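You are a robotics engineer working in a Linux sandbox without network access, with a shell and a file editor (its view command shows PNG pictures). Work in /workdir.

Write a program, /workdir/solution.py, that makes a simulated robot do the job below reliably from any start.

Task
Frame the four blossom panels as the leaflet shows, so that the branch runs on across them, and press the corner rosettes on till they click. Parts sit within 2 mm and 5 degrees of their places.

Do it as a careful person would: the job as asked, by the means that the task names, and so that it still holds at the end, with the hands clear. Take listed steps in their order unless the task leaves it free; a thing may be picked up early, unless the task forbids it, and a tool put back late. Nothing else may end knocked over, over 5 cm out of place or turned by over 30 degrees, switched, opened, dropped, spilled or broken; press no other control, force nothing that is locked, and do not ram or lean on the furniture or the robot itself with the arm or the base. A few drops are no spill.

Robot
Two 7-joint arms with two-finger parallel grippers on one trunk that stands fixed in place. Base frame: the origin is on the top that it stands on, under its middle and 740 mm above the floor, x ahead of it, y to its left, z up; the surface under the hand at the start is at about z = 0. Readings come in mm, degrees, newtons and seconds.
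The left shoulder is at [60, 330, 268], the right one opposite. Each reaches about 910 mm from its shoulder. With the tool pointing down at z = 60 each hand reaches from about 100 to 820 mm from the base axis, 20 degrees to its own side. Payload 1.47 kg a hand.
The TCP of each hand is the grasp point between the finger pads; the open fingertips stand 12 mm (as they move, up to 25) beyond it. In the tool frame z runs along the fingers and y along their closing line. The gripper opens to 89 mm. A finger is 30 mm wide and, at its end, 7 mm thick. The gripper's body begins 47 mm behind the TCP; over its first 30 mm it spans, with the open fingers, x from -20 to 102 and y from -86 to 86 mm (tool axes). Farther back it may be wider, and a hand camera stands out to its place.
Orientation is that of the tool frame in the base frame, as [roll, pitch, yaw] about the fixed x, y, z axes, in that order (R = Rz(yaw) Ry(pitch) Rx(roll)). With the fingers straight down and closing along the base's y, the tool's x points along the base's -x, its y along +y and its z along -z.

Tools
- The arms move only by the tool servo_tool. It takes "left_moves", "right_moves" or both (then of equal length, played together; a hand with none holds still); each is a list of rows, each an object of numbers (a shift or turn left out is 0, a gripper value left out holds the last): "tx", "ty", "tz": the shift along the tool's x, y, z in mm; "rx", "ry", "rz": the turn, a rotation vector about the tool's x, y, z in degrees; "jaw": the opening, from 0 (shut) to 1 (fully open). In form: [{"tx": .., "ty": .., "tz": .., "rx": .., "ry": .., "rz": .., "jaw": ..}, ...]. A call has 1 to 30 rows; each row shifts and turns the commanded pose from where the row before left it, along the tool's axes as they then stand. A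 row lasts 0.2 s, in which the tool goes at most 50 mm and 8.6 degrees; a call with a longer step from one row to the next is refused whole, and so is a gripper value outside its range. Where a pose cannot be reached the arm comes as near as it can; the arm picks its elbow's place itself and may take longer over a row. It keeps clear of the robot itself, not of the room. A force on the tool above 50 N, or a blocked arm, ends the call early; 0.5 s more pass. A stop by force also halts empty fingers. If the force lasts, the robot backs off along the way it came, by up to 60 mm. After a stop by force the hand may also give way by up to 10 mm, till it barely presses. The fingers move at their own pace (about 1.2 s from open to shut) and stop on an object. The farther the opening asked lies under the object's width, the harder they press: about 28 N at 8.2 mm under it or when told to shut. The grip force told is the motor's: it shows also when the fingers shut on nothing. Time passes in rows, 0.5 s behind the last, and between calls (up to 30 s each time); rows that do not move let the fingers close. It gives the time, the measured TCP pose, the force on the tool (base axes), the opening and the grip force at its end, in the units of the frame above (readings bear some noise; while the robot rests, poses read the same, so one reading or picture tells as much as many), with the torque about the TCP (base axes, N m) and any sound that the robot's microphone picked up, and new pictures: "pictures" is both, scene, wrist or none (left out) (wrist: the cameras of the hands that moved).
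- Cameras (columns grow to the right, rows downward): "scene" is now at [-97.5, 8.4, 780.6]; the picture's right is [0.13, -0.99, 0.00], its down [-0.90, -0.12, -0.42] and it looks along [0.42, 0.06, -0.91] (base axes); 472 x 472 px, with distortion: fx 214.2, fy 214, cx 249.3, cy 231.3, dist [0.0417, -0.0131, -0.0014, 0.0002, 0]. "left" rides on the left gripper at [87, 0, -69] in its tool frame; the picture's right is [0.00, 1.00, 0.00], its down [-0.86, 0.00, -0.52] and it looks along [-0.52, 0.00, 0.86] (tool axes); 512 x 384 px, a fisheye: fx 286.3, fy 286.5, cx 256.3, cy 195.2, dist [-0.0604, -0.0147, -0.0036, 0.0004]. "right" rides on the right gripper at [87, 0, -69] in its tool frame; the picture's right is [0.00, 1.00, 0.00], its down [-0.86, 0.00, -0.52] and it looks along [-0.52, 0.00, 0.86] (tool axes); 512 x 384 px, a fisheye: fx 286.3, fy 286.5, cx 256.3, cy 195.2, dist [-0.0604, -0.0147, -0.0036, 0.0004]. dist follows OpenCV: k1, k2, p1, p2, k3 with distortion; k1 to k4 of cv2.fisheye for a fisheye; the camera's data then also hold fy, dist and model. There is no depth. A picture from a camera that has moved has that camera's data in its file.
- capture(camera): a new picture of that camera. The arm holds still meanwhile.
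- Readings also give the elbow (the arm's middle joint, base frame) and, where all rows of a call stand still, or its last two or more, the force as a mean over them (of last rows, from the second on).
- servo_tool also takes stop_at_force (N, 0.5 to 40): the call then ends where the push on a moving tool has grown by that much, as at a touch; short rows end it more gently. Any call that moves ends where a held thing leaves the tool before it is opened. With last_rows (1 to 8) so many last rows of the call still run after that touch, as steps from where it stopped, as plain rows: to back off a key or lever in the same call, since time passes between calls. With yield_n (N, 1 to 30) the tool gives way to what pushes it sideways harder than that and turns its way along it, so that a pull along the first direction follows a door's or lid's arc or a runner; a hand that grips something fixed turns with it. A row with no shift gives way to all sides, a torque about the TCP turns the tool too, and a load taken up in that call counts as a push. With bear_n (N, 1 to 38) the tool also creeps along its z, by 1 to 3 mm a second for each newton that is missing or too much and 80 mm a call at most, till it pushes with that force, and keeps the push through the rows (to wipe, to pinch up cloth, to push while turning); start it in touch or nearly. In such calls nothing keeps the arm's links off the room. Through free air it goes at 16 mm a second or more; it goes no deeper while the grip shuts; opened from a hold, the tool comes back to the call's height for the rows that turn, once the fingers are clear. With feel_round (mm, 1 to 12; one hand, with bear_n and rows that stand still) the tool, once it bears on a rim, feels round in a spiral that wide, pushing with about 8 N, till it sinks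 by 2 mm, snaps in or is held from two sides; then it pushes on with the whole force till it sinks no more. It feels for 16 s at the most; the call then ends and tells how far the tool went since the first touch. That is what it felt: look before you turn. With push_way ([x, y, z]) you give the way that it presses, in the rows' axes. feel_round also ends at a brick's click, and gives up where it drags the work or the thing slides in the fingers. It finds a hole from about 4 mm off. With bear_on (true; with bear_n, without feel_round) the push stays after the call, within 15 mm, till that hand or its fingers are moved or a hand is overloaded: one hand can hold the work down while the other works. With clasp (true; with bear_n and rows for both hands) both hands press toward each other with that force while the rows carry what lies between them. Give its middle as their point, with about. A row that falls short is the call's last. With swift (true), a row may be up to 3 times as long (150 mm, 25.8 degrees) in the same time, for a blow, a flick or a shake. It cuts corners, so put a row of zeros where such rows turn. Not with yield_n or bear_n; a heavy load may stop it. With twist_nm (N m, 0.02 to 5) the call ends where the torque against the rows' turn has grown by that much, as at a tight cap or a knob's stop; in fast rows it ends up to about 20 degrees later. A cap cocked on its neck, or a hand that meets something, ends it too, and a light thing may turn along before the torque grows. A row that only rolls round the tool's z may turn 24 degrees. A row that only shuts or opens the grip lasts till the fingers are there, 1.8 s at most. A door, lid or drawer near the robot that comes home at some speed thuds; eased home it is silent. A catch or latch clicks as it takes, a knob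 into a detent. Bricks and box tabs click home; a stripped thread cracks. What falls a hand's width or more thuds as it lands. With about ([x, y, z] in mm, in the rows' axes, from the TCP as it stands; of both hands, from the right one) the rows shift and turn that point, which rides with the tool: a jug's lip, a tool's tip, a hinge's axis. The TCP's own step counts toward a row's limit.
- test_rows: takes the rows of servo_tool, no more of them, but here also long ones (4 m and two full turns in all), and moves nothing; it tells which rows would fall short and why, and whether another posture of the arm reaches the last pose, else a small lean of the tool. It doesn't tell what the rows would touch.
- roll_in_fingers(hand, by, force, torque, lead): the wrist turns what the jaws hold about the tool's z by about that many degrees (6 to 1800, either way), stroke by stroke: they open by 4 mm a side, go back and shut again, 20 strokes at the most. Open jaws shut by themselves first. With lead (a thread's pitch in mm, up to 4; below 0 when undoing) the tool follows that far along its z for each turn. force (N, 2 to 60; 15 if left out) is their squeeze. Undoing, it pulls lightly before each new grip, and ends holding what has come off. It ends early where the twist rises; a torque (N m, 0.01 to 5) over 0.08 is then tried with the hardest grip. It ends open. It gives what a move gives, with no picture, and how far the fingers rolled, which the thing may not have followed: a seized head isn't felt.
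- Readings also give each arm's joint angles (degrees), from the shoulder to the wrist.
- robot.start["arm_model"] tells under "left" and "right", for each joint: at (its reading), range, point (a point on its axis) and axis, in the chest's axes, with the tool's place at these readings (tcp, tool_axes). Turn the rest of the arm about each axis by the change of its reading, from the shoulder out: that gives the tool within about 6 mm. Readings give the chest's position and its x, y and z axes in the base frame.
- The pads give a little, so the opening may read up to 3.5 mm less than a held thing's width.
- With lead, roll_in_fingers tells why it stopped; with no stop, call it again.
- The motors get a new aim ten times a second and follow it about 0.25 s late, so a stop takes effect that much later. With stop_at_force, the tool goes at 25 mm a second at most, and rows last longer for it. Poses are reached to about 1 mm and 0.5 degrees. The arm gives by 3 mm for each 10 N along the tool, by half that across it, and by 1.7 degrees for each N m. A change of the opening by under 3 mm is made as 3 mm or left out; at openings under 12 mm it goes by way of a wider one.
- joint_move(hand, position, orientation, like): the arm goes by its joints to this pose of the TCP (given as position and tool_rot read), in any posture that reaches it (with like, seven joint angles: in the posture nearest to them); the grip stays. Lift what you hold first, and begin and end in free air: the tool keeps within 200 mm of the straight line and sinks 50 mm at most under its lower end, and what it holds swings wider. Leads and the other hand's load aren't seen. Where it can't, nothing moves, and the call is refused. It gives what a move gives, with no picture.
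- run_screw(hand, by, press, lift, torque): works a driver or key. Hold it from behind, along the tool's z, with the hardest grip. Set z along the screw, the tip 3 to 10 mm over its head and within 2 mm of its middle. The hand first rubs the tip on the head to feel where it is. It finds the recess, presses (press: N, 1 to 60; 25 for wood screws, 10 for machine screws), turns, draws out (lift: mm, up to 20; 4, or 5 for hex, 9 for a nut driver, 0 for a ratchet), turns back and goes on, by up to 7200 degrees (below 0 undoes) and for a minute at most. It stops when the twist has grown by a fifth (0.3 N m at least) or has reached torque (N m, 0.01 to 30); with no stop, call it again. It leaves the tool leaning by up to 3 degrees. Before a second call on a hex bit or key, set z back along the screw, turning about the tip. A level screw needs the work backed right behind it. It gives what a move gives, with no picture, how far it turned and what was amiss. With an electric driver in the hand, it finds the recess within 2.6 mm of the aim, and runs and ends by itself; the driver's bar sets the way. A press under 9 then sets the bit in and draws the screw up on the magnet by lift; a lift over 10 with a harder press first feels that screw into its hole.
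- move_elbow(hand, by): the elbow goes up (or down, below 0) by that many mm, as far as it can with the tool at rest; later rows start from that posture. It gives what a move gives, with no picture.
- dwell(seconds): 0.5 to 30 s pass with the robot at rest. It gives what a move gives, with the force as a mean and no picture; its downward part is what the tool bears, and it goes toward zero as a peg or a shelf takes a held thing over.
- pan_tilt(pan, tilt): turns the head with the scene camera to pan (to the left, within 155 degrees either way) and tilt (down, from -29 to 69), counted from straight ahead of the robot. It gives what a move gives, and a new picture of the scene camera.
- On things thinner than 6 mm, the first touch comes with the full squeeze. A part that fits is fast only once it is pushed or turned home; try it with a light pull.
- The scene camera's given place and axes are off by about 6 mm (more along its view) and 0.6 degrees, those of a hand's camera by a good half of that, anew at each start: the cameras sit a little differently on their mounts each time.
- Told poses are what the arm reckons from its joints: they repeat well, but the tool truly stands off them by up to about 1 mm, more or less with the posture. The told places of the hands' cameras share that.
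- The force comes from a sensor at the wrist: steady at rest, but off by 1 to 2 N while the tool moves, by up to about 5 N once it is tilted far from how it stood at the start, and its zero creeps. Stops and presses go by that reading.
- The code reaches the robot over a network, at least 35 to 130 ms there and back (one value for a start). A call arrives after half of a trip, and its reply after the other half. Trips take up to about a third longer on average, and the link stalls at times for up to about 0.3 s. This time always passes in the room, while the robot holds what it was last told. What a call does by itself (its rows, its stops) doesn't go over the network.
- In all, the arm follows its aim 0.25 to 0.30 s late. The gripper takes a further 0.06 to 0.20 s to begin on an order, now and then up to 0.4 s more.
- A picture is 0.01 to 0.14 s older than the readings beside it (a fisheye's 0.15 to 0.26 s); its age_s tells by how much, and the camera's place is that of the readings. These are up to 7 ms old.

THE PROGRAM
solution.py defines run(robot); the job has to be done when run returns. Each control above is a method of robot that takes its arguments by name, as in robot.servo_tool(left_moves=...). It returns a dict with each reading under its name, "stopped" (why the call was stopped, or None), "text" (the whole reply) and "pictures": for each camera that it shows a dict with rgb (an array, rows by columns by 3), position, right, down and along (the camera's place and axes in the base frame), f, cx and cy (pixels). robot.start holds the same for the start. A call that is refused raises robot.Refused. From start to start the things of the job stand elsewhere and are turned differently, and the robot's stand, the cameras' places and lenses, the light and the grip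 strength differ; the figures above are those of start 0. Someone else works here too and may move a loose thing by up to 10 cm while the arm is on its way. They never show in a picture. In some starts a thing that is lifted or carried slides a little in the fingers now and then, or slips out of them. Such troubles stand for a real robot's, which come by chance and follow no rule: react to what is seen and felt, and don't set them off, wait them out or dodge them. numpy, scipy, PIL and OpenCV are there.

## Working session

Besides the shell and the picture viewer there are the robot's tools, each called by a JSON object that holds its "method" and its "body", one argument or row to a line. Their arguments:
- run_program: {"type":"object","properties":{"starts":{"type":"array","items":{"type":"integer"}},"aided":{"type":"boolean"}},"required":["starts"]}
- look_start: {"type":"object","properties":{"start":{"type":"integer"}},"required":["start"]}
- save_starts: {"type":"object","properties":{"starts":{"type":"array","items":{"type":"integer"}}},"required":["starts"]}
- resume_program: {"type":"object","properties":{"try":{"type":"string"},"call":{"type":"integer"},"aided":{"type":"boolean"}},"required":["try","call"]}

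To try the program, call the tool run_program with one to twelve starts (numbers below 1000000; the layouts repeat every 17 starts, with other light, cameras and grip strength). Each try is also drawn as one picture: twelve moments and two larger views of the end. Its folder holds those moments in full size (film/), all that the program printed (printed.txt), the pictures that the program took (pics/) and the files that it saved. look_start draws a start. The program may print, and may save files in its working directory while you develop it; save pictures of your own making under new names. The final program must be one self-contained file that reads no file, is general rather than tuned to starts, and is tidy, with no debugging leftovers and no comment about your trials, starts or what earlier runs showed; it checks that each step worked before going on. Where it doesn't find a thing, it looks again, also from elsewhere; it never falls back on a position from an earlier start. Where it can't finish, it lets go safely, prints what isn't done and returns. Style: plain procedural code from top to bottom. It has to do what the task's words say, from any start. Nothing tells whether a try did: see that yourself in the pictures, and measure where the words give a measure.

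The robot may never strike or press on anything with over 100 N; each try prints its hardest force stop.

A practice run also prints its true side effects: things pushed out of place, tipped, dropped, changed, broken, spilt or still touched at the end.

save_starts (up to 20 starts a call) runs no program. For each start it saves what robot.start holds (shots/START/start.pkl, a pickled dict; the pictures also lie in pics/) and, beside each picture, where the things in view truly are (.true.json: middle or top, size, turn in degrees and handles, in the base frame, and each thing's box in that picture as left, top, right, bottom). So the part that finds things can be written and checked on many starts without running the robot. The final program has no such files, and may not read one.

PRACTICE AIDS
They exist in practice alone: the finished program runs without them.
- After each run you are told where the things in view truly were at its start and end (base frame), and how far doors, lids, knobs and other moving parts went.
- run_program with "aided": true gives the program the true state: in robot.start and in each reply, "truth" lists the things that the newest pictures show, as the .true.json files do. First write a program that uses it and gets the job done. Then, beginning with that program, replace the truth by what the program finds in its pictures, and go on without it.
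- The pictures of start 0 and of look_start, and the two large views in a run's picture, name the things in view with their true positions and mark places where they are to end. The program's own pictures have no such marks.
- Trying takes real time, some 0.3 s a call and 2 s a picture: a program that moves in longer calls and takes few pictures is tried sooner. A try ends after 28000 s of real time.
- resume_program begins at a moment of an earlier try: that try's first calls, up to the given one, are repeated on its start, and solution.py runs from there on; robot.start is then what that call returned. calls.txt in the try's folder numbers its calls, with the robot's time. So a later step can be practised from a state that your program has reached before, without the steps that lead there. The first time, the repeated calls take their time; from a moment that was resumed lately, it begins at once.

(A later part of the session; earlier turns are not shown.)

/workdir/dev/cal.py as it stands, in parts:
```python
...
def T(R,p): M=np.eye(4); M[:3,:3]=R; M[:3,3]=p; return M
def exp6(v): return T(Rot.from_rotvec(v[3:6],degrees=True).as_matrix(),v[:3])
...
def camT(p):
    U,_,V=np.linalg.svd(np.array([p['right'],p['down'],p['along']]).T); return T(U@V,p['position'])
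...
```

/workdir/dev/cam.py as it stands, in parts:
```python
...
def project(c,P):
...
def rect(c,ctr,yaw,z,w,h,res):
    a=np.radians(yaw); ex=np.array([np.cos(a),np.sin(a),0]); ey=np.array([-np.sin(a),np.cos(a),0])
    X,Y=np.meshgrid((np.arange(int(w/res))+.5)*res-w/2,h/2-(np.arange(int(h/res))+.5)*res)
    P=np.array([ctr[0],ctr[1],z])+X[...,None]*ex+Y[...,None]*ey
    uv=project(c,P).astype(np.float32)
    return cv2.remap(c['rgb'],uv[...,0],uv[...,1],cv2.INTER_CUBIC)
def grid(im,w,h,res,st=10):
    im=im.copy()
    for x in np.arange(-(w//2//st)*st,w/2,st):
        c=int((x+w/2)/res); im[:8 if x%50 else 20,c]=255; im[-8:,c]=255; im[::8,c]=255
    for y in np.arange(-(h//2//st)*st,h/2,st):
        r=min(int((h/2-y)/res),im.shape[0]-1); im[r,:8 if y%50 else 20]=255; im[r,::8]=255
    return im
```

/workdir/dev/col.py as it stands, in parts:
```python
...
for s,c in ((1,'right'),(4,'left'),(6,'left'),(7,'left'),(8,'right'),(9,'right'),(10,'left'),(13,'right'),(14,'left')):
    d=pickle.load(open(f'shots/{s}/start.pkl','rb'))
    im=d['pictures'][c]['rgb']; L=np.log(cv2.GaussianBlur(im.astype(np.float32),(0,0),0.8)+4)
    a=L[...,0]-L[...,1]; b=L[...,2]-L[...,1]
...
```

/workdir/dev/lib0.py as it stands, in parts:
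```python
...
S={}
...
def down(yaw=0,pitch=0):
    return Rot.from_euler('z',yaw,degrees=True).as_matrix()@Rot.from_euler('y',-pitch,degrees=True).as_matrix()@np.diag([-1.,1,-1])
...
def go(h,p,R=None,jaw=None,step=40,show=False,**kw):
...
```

View /workdir/dev/a.png

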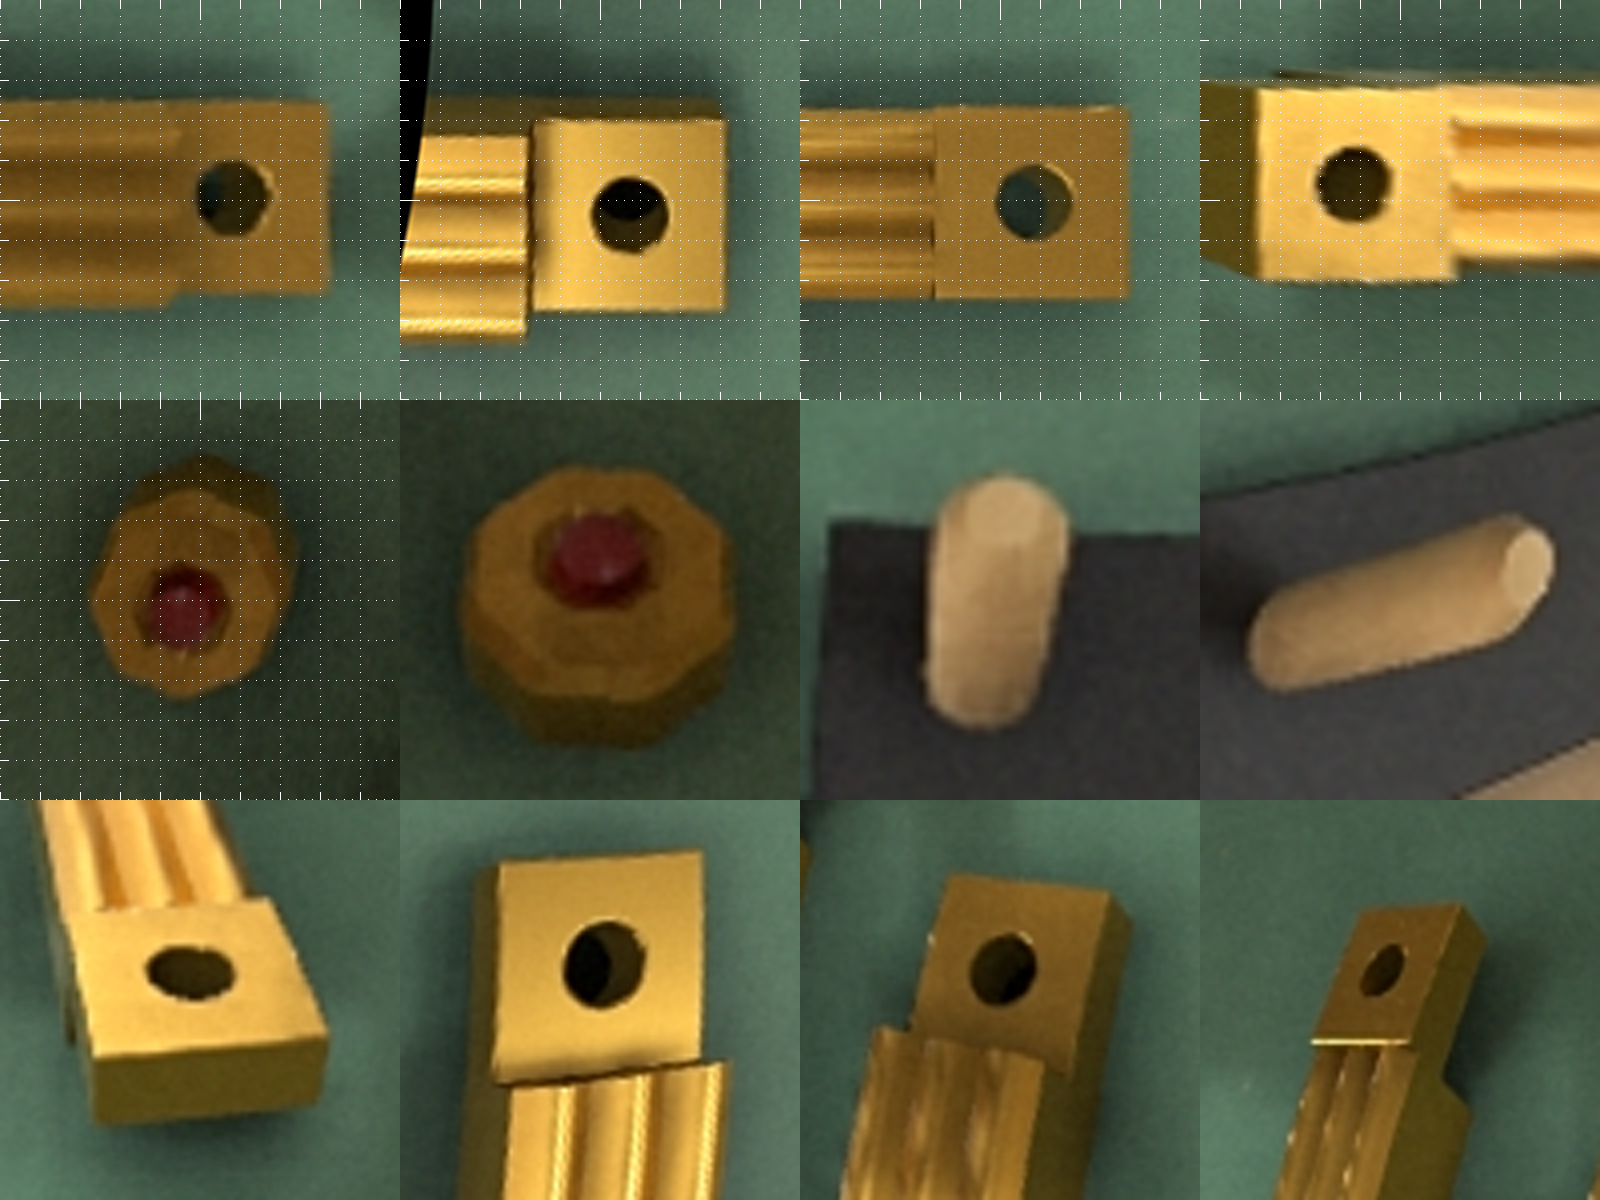

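```bash
cd /workdir; cat > dev/t.py <<'E'
import sys; sys.path.insert(0,'dev')
from cam import *
import json
ims=[]
for s in (0,4,5,7,9,10,11,14,6):
    d=pickle.load(open(f'shots/{s}/start.pkl','rb'))
    im=rect(d['pictures']['scene'],(350,0),-90,0,2100,1300,4).copy()
    px=lambda x,y:(int((1050-y)/4),int((1000-x)/4))
    for t in json.load(open(f'shots/{s}/pics/000_scene.true.json'))['things']:
        a=np.radians(t['yaw']); c=np.array(t['centre'][:2]); ex=np.array([np.cos(a),np.sin(a)])*t['size'][0]/2; ey=np.array([-np.sin(a),np.cos(a)])*t['size'][1]/2
        cv2.polylines(im,[np.array([px(*(c+i*ex+j*ey)) for i,j in((1,1),(1,-1),(-1,-1),(-1,1))])],True,(255,0,255),1)
    for y in(330,-330): cv2.circle(im,px(60,y),16,(255,255,0)); cv2.circle(im,px(60,y),180,(0,255,255))
    for x in range(-200,1000,200):
        for y in range(-1000,1001,200): cv2.circle(im,px(x,y),1,(255,0,0),-1)
    cv2.circle(im,px(0,0),3,(255,255,0)); cv2.putText(im,str(s),(5,20),0,.7,(255,255,255),2)
    ims.append(im)
cv2.imwrite('dev/a.png',np.vstack([np.hstack(ims[i:i+3]) for i in(0,3,6)])[...,::-1])
E
python3 dev/t.py
```

```text
(no output)
```

View /workdir/dev/a.png

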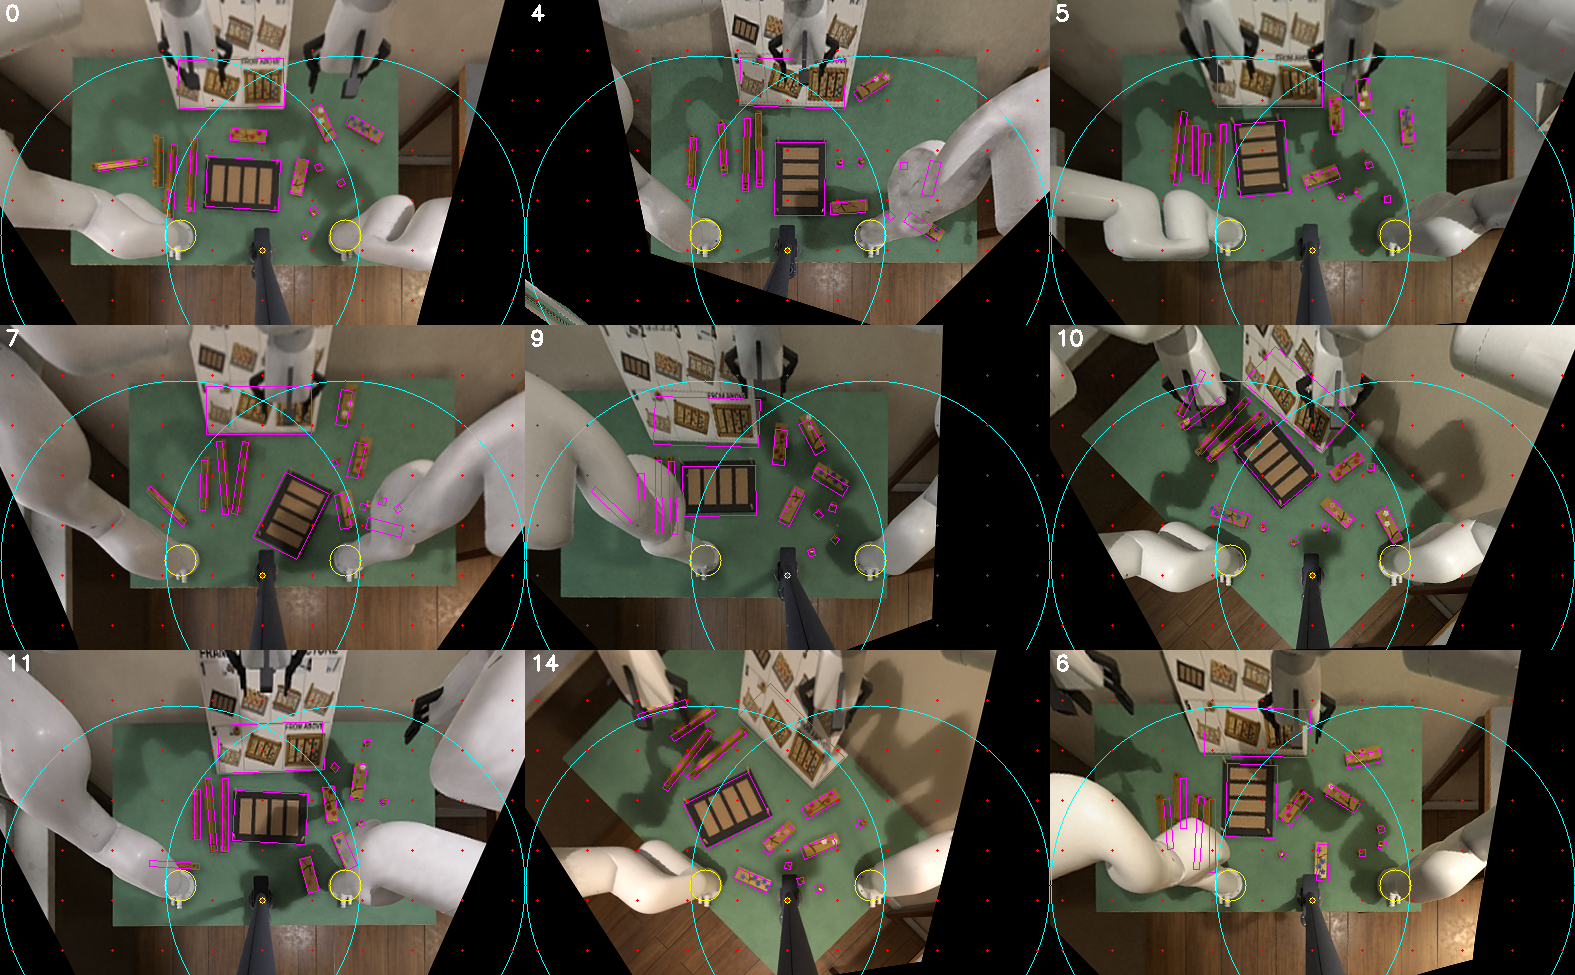

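```bash
cd /workdir; cat > dev/t.py <<'E'
import sys; sys.path.insert(0,'dev')
from cal import *
P=pickle.load(open('runs/005_start0/pics.pkl','rb'))
def plane(p,o,ex,ey,w,h,res):
    X,Y=np.meshgrid((np.arange(int(w/res))+.5)*res-w/2,h/2-(np.arange(int(h/res))+.5)*res)
    uv=project(p,np.array(o)+X[...,None]*ex+Y[...,None]*ey).astype(np.float32)
    return grid(np.clip(cv2.remap(p['rgb'],uv[...,0],uv[...,1],cv2.INTER_CUBIC)*1.5,0,255).astype(np.uint8),w,h,res,25)
def tool(p): r=p['r']; return np.array(r['right_position']),Rot.from_euler('xyz',r['right_tool_rot'],degrees=True).as_matrix()
ims=[]
for i,ax in((0,1),(2,1),(4,0)):
    t,R=tool(P[i]); ims.append(plane(P[i],t-50*R[:,2],R[:,ax],-R[:,2],250,200,.5))
a=np.hstack(ims)
b=np.hstack([plane(P[7],[0,0,100],np.array([1,0,0]),np.array([0,0,1]),250,250,.5),plane(P[6],[0,0,100],np.array([1,0,0]),np.array([0,0,1]),250,250,.5),plane(P[7],[60,330,200],np.array([1,0,0]),np.array([0,0,1]),500,500,1)])
cv2.imwrite('dev/a.png',np.vstack([a,b])[...,::-1])
E
python3 dev/t.py
```

```text
(no output)
```

View /workdir/dev/a.png

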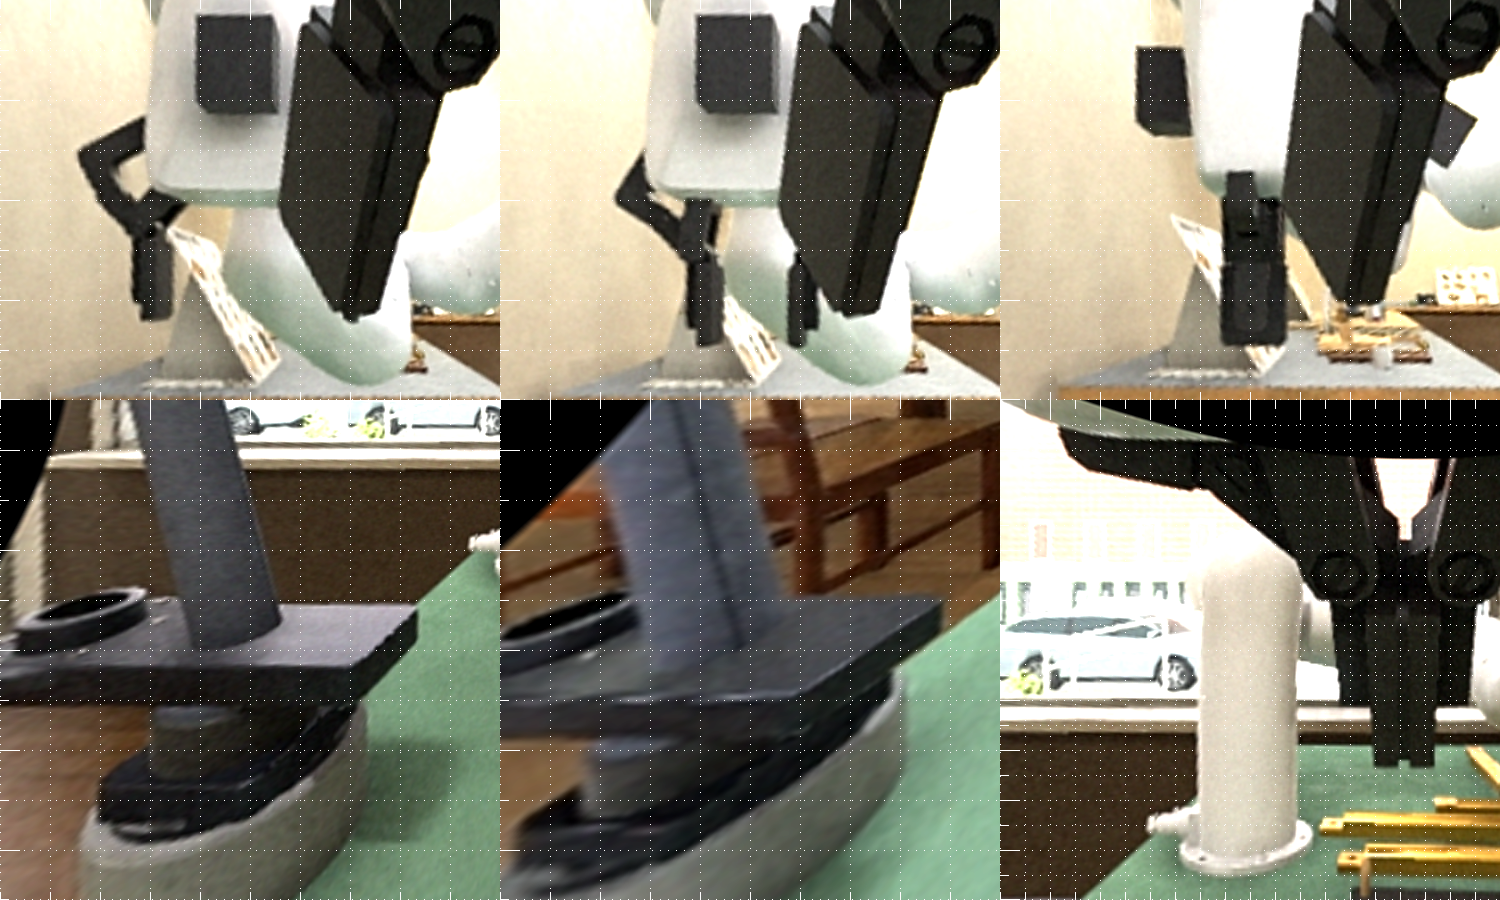

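```bash
cd /workdir
cat > dev/t.py <<'E'
import sys; sys.path.insert(0,'dev')
from cal import *
import time
P=pickle.load(open('runs/006_start0/pics.pkl','rb')); st=pickle.load(open('shots/0/start.pkl','rb'))
def fk(m,q):
    R=np.eye(3); t=np.zeros(3); pts=[]; axs=[]
    Rs=Rot.from_rotvec(np.array(m['axis'])*np.radians(q-np.array(m['at']))[:,None]).as_matrix()
    for Rj,p,a in zip(Rs,np.array(m['point'])+[0,0,268],np.array(m['axis'])):
        pts.append(R@p+t); axs.append(R@a); t=t+R@(p-Rj@p); R=R@Rj
    return T(R@np.array(m['tool_axes']).T,R@(np.array(m['tcp'])+[0,0,268])+t),np.array(pts),np.array(axs)
def tool(r,h): return T(Rot.from_euler('xyz',r[h+'_tool_rot'],degrees=True).as_matrix(),r[h+'_position'])
for h in('left','right'):
    m=st['arm_model'][h]; pp=[p['r'] for p in P if p['cam']==h]
    for a,b in zip(pp[:-1],pp[1:]):
        q=np.array(a[h+'_joint angles']); A,B=tool(a,h),tool(b,h); rv=Rot.from_matrix(A[:3,:3].T@B[:3,:3]).as_rotvec()
        for s in np.linspace(0,1,12):
            G=T(A[:3,:3]@Rot.from_rotvec(rv*s).as_matrix(),A[:3,3]*(1-s)+B[:3,3]*s)
            for _ in range(2):
                F,pts,axs=fk(m,q); J=np.vstack([np.cross(axs,F[:3,3]-pts).T/300,axs.T])
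                e=np.r_[(G[:3,3]-F[:3,3])/300,Rot.from_matrix(G[:3,:3]@F[:3,:3].T).as_rotvec()]
                q=q+np.degrees(J.T@np.linalg.solve(J@J.T+1e-5*np.eye(6),e))
        print(h,q-b[h+'_joint angles'],fk(m,q)[1][3]-b[h+'_elbow'],fk(m,np.array(b[h+'_joint angles']))[0][:3,3]-B[:3,3])
E
python3 dev/t.py
cat dev/lib0.py > solution.py; cat >> solution.py <<'E'
def J(h): print('   J',S['r'][h+'_joint angles'],S['r'][h+'_elbow'])
def rel(h,rs,tag=''):
    r=S['r']=S['robot'].servo_tool(**{h+'_moves':rs})
    print('rel',tag,r[h+'_position'],r[h+'_tool_rot'],r[h+'_joint angles'])
def run(robot):
    S['robot']=robot; S['r']=robot.start
    h='left'; J(h)
    go(h,[450,300,330],down(60)); J(h)
    for i in range(2):
        r=S['r']=robot.move_elbow(hand=h,by=200); J(h); print(r['stopped'],r['clock'],r['text'].split('\n')[0],r['text'].split('\n')[-1])
    go(h,[400,300,100],down(90)); J(h)
    for i in range(12): rel(h,[{'ty':.25}])
    for i in range(8): rel(h,[{'tx':.25}])
    for i in range(8): rel(h,[{'rz':.15}])
    for d in (3,-3,3,-3): rel(h,[{'tx':d,'ty':d,'rz':d/2},{'tx':-d,'ty':-d,'rz':-d/2}],'back')
    for d in (3,-3): rel(h,[{'tx':d*k,'ty':d*k,'rz':d/2*k} for k in (1,-1.6,.9,-.45,.2,-.05)],'dither')
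    for i in range(8): rel(h,[{'tz':1}]*2)
E
```

```text
left [ 0.22 -0.03 -0.22  0.09 -0.09 -0.08  0.13] [-0.18  0.53  0.26] [ 0.26 -0.18  0.31]
left [ 0.04 -0.02 -0.07  0.03 -0.11  0.01  0.06] [0.38 0.28 0.31] [-0.06 -0.35  0.07]
left [-0.12 -0.    0.1   0.06  0.02 -0.07 -0.01] [ 0.17  0.34 -0.14] [-0.09 -0.31  0.29]
left [ 0.03  0.06 -0.03 -0.02  0.01 -0.07  0.07] [ 0.26 -0.22  0.52] [-0.28  0.16 -0.04]
left [-0.3  -0.14  0.28  0.08  0.2  -0.01 -0.19] [-0.25 -0.69 -0.01] [-0.1  -0.42  0.1 ]
left [-0.23 -0.1   0.23  0.04  0.24 -0.03 -0.23] [-0.23  0.11 -0.58] [-0.12 -0.    0.03]
left [-0.1   0.06  0.05  0.    0.08  0.02 -0.05] [-0.36 -0.34 -0.21] [ 0.1  -0.28  0.36]
left [-0.01 -0.13  0.02  0.12  0.09 -0.07 -0.18] [-0.24  0.4  -0.29] [-0.23 -0.37  0.18]
left [-0.39 -0.21  0.46 -0.02  0.31  0.18 -0.28] [-1.44 -1.46 -0.11] [ 0.5  -0.1   0.26]
left [-0.63 -0.08  0.63  0.03  0.49  0.1  -0.46] [-0.64 -1.22  0.13] [ 0.26 -0.57  0.53]
left [-0.31 -0.1   0.25  0.09  0.32 -0.01 -0.32] [-0.   -0.62 -0.02] [ 0.07 -0.48  0.14]
left [-0.25 -0.06  0.17  0.06  0.07 -0.02 -0.05] [-0.59 -0.03 -0.46] [-0.19 -0.59  0.06]
right [ 1.09  0.06 -1.09  0.06  0.24 -0.01 -0.23] [-0.67  0.13 -0.47] [0.27 0.37 0.46]
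right [ 1.96  0.06 -2.01  0.02  0.23  0.01 -0.11] [-1.1   0.74 -0.19] [-0.18  0.28  0.11]
right [ 1.94  0.07 -1.91  0.04  0.21 -0.18 -0.18] [-1.27  0.34  0.55] [-0.02 -0.42  0.18]
right [-4.81  0.74  5.09 -0.03  3.4   0.13 -2.42] [-7.25  4.91  1.3 ] [ 0.56 -0.3   0.07]
right [ 1.4   0.06 -1.33  0.05  0.12 -0.02 -0.03] [ 0.05  0.27 -0.05] [0.68 0.08 0.6 ]
right [ 1.58 -0.01 -1.56  0.03  0.26 -0.05 -0.2 ] [-0.63  0.14  0.04] [ 0.21 -0.21 -0.25]
right [ 0.36  0.05 -0.38 -0.07  0.13  0.05 -0.14] [-0.06  0.27 -0.09] [-0.22 -0.17 -0.07]
right [ 0.97  0.02 -1.03  0.03 -0.17 -0.03  0.13] [-0.15  0.15 -0.12] [-0.56  0.19  0.36]
right [ 1.59  0.09 -1.64 -0.05  0.26 -0.05 -0.17] [-0.49  0.22  0.1 ] [-0.42 -0.37 -0.09]
right [ 2.58  0.06 -2.55 -0.    0.42 -0.01 -0.28] [-0.45  0.09  0.3 ] [ 0.3  -0.1   0.22]
right [ 1.2   0.04 -1.16  0.04  0.17 -0.06 -0.07] [-0.6   0.22 -0.02] [ 0.29 -0.02  0.41]
right [ 1.17 -0.01 -1.19  0.03  0.24 -0.02 -0.09] [-1.02  0.44  0.43] [-0.05  0.15  0.09]
```

{"method": "run_program", "body": {
  "starts": [1]
}}

```text
start 1: the program ran to its end; ended at 46 s after 46 calls; force stops 0; side effects: none; picture: runs/007_start1/film.png
truly, at the start (base frame, mm): frame back board middle [330.0, 150.0, 20.0], turned -90.0 degrees; white blossom panel middle [441.0, -141.0, 9.0], turned 83.0 degrees; pink blossom panel middle [237.0, -82.0, 9.0], turned -61.0 degrees; red blossom panel middle [435.0, -52.0, 9.0], turned 84.0 degrees; blue blossom panel middle [254.0, -214.0, 9.0], turned -94.0 degrees; long gilt moulding middle [302.0, 346.0, 10.0], turned 7.0 degrees; short gilt moulding middle [373.0, 597.0, 10.0], turned -12.0 degrees; long gilt moulding middle [247.0, 443.0, 10.0], turned -13.0 degrees; short gilt moulding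 middle [308.0, 531.0, 10.0], turned 2.0 degrees; corner rosette middle [572.0, -201.0, 8.0], turned 155.0 degrees; corner rosette middle [124.0, 34.0, 8.0], turned -116.0 degrees; corner rosette middle [219.0, -339.0, 8.0], turned 140.0 degrees; corner rosette middle [358.0, -278.0, 8.0], turned 89.0 degrees; leaflet middle [618.0, 207.0, 133.0], turned -91.0 degrees
truly, at the end (base frame, mm): frame back board middle [330.0, 150.0, 20.0], turned -90.0 degrees; white blossom panel middle [441.0, -141.0, 9.0], turned 83.0 degrees; pink blossom panel middle [237.0, -82.0, 9.0], turned -61.0 degrees; red blossom panel middle [435.0, -52.0, 9.0], turned 84.0 degrees; blue blossom panel middle [254.0, -214.0, 9.0], turned -94.0 degrees; long gilt moulding middle [302.0, 346.0, 10.0], turned 7.0 degrees; short gilt moulding middle [373.0, 597.0, 10.0], turned -12.0 degrees; long gilt moulding middle [247.0, 443.0, 10.0], turned -13.0 degrees; short gilt moulding middle [308.0, 531.0, 10.0], turned 2.0 degrees; corner rosette middle [572.0, -201.0, 8.0], turned 155.0 degrees; corner rosette middle [124.0, 34.0, 8.0], turned -116.0 degrees; corner rosette middle [219.0, -339.0, 8.0], turned 140.0 degrees; corner rosette middle [358.0, -278.0, 8.0], turned 89.0 degrees; leaflet middle [618.0, 207.0, 133.0], turned -91.0 degrees
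]
rel  [398.5, 299.7, 99.8] [-179.7, -0.2, -89.9] [24.5, -13.2, -20.1, 153.7, -6.9, 38.5, -79.7]
rel  [397.7, 298.1, 99.8] [-179.7, -0.2, -89.9] [24.5, -13.3, -20.0, 153.9, -6.9, 38.5, -79.5]
rel  [397.8, 298.2, 99.9] [-179.7, -0.2, -89.9] [24.5, -13.3, -20.0, 153.9, -6.9, 38.5, -79.5]
rel  [397.8, 298.2, 99.8] [-179.7, -0.2, -89.9] [24.5, -13.3, -20.0, 153.9, -6.9, 38.5, -79.5]
rel  [397.8, 298.2, 99.8] [-179.7, -0.2, -89.9] [24.5, -13.3, -20.0, 153.9, -6.9, 38.5, -79.5]
rel  [397.8, 298.2, 99.8] [-179.7, -0.2, -90.4] [24.6, -13.3, -20.1, 153.9, -6.9, 38.5, -80.0]
rel  [397.8, 298.2, 99.8] [-179.7, -0.2, -90.4] [24.6, -13.3, -20.0, 153.9, -6.9, 38.5, -80.0]
rel  [397.8, 298.2, 99.8] [-179.7, -0.2, -90.4] [24.6, -13.3, -20.0, 153.9, -6.9, 38.5, -80.0]
rel  [397.8, 298.2, 99.8] [-179.7, -0.2, -90.9] [24.6, -13.3, -20.1, 153.9, -6.9, 38.5, -80.5]
rel  [397.8, 298.2, 99.8] [-179.7, -0.2, -90.9] [24.6, -13.3, -20.1, 153.9, -6.9, 38.5, -80.5]
rel  [397.8, 298.2, 99.8] [-179.7, -0.2, -90.9] [24.6, -13.3, -20.1, 153.9, -6.9, 38.5, -80.5]
rel  [397.8, 298.2, 99.8] [-179.7, -0.2, -90.9] [24.6, -13.3, -20.1, 153.9, -6.9, 38.5, -80.5]
rel back [397.9, 298.2, 99.6] [-179.7, -0.2, -91.2] [24.7, -13.2, -20.1, 153.8, -6.9, 38.5, -80.8]
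rel back [397.9, 297.8, 99.6] [-179.7, -0.2, -91.0] [24.6, -13.2, -20.0, 153.8, -6.9, 38.5, -80.5]
rel back [398.5, 297.7, 99.6] [-179.7, -0.2, -91.1] [24.7, -13.0, -20.0, 153.7, -6.8, 38.5, -80.7]
rel back [398.3, 297.5, 99.4] [-179.8, -0.2, -91.3] [24.7, -13.0, -20.0, 153.7, -6.8, 38.5, -80.8]
rel dither [398.7, 298.6, 99.1] [-179.8, -0.2, -91.1] [24.6, -12.9, -20.1, 153.6, -6.7, 38.5, -80.8]
rel dither [399.0, 297.8, 99.8] [-179.9, -0.2, -91.3] [24.6, -12.9, -20.0, 153.4, -6.6, 38.7, -81.0]
rel  [398.4, 297.6, 97.3] [-179.9, -0.2, -91.3] [24.7, -12.6, -20.0, 153.7, -6.6, 38.2, -80.9]
rel  [398.8, 297.3, 95.1] [-179.9, -0.2, -91.3] [24.7, -12.2, -20.1, 153.8, -6.4, 37.8, -81.1]
rel  [399.0, 297.5, 93.2] [-179.9, -0.2, -91.3] [24.8, -11.8, -20.1, 153.8, -6.3, 37.3, -81.2]
rel  [398.8, 297.4, 90.9] [-179.9, -0.2, -91.3] [24.8, -11.4, -20.2, 153.9, -6.2, 36.8, -81.3]
rel  [398.9, 297.6, 89.7] [-179.9, -0.2, -91.3] [24.8, -11.2, -20.2, 154.0, -6.1, 36.6, -81.3]
rel  [399.2, 297.5, 87.4] [-179.9, -0.2, -91.3] [24.9, -10.8, -20.3, 154.1, -5.9, 36.0, -81.5]
rel  [398.5, 297.5, 85.0] [-179.9, -0.2, -91.3] [24.9, -10.4, -20.3, 154.3, -5.8, 35.5, -81.6]
rel  [398.5, 297.6, 84.0] [-179.9, -0.2, -91.3] [25.0, -10.2, -20.3, 154.3, -5.7, 35.3, -81.6]
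```

```bash
cd /workdir; d=$(ls -d runs/* | tail -1); head -36 $d/printed.txt | cut -c1-200
```

```text
   J [100.5, -44.8, -82.0, 109.4, -44.9, 81.7, -150.2] [147.9, 518.1, 481.0]
left -> [450. 300. 330.] got [450.2, 299.4, 330.1] [179.9, 0.1, -119.9] F [-0.4, 0.0, -0.1] gap 88.8 stop None t 2.2
   J [75.7, -34.5, -53.2, 116.0, -27.2, 87.0, -90.3] [66.0, 475.8, 526.8]
   J [30.6, -18.4, -22.0, 117.3, -6.9, 80.1, -109.1] [29.8, 370.9, 560.9]
None 3.8 clock: 3.8 head pan, tilt: [14.1, 63.7]
   J [30.7, -18.5, -22.1, 117.3, -7.0, 80.1, -109.1] [29.8, 370.9, 560.9]
None 4.7 clock: 4.7 head pan, tilt: [14.1, 63.7]
left -> [400. 300. 100.] got [400.4, 300.1, 99.7] [-179.7, -0.2, -89.9] F [-0.2, -0.3, 0.1] gap 88.8 stop None t 6.7
   J [24.5, -12.8, -20.2, 153.4, -6.7, 38.5, -79.9] [52.0, 353.0, 565.0]
rel  [400.5, 300.0, 99.8] [-179.7, -0.2, -89.9] [24.5, -12.8, -20.2, 153.4, -6.7, 38.5, -79.9]
rel  [400.5, 300.0, 99.8] [-179.7, -0.2, -89.9] [24.5, -12.8, -20.2, 153.4, -6.7, 38.5, -79.9]
rel  [400.6, 300.0, 99.8] [-179.7, -0.2, -89.9] [24.5, -12.8, -20.2, 153.4, -6.7, 38.5, -79.9]
rel  [399.5, 299.7, 99.8] [-179.7, -0.2, -89.9] [24.5, -13.0, -20.2, 153.6, -6.8, 38.5, -79.8]
rel  [399.5, 299.7, 99.8] [-179.7, -0.2, -89.9] [24.5, -13.0, -20.2, 153.6, -6.8, 38.5, -79.8]
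rel  [399.5, 299.7, 99.8] [-179.7, -0.2, -89.9] [24.5, -13.0, -20.2, 153.6, -6.8, 38.5, -79.8]
rel  [399.5, 299.7, 99.8] [-179.7, -0.2, -89.9] [24.5, -13.0, -20.2, 153.6, -6.8, 38.5, -79.8]
rel  [399.5, 299.7, 99.8] [-179.7, -0.2, -89.9] [24.5, -13.0, -20.2, 153.6, -6.8, 38.5, -79.8]
rel  [398.5, 299.6, 99.8] [-179.7, -0.2, -89.9] [24.4, -13.2, -20.1, 153.8, -6.9, 38.5, -79.7]
rel  [398.5, 299.7, 99.8] [-179.7, -0.2, -89.9] [24.5, -13.2, -20.1, 153.7, -6.9, 38.5, -79.7]
rel  [398.5, 299.7, 99.8] [-179.7, -0.2, -89.9] [24.5, -13.2, -20.1, 153.7, -6.9, 38.5, -79.7]
rel  [398.5, 299.7, 99.8] [-179.7, -0.2, -89.9] [24.5, -13.2, -20.1, 153.7, -6.9, 38.5, -79.7]
rel  [398.5, 299.7, 99.8] [-179.7, -0.2, -89.9] [24.5, -13.2, -20.1, 153.7, -6.9, 38.5, -79.7]
rel  [398.5, 299.7, 99.8] [-179.7, -0.2, -89.9] [24.5, -13.2, -20.1, 153.7, -6.9, 38.5, -79.7]
rel  [398.5, 299.7, 99.8] [-179.7, -0.2, -89.9] [24.5, -13.2, -20.1, 153.7, -6.9, 38.5, -79.7]
rel  [398.5, 299.7, 99.8] [-179.7, -0.2, -89.9] [24.5, -13.2, -20.1, 153.7, -6.9, 38.5, -79.7]
rel  [398.5, 299.7, 99.8] [-179.7, -0.2, -89.9] [24.5, -13.2, -20.1, 153.7, -6.9, 38.5, -79.7]
rel  [397.7, 298.1, 99.8] [-179.7, -0.2, -89.9] [24.5, -13.3, -20.0, 153.9, -6.9, 38.5, -79.5]
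rel  [397.8, 298.2, 99.9] [-179.7, -0.2, -89.9] [24.5, -13.3, -20.0, 153.9, -6.9, 38.5, -79.5]
rel  [397.8, 298.2, 99.8] [-179.7, -0.2, -89.9] [24.5, -13.3, -20.0, 153.9, -6.9, 38.5, -79.5]
rel  [397.8, 298.2, 99.8] [-179.7, -0.2, -89.9] [24.5, -13.3, -20.0, 153.9, -6.9, 38.5, -79.5]
rel  [397.8, 298.2, 99.8] [-179.7, -0.2, -90.4] [24.6, -13.3, -20.1, 153.9, -6.9, 38.5, -80.0]
rel  [397.8, 298.2, 99.8] [-179.7, -0.2, -90.4] [24.6, -13.3, -20.0, 153.9, -6.9, 38.5, -80.0]
rel  [397.8, 298.2, 99.8] [-179.7, -0.2, -90.4] [24.6, -13.3, -20.0, 153.9, -6.9, 38.5, -80.0]
rel  [397.8, 298.2, 99.8] [-179.7, -0.2, -90.9] [24.6, -13.3, -20.1, 153.9, -6.9, 38.5, -80.5]
rel  [397.8, 298.2, 99.8] [-179.7, -0.2, -90.9] [24.6, -13.3, -20.1, 153.9, -6.9, 38.5, -80.5]
rel  [397.8, 298.2, 99.8] [-179.7, -0.2, -90.9] [24.6, -13.3, -20.1, 153.9, -6.9, 38.5, -80.5]
```

```bash
cd /workdir
cat > dev/t.py <<'E'
import sys; sys.path.insert(0,'dev')
from cal import *
P=pickle.load(open('runs/004_start0/pics.pkl','rb'))
def plane(p,o,ex,ey,w,h,res):
    X,Y=np.meshgrid((np.arange(int(w/res))+.5)*res-w/2,h/2-(np.arange(int(h/res))+.5)*res)
    uv=project(p,np.array(o)+X[...,None]*ex+Y[...,None]*ey).astype(np.float32)
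    return grid(np.clip(cv2.remap(p['rgb'],uv[...,0],uv[...,1],cv2.INTER_CUBIC)*3.5,0,255).astype(np.uint8),w,h,res,10)
ims=[]
for i in (2,4):
    p=P[i]; r=p['r']; t=np.array(r['right_position']); R=Rot.from_euler('xyz',r['right_tool_rot'],degrees=True).as_matrix()
    C=camT(p); C[:3,3]=t+R@[87,0,-69]; C=C@exp6(np.array([-1.57,-.89,-.5,.19,.11,-.08])); p.update(position=C[:3,3],right=C[:3,0],down=C[:3,1],along=C[:3,2])
    ims.append(plane(p,t+15*R[:,0],R[:,1],-R[:,2],100,70,1/7))
cv2.imwrite('dev/a.png',np.hstack(ims)[...,::-1])
E
python3 dev/t.py
```

```text
(no output)
```

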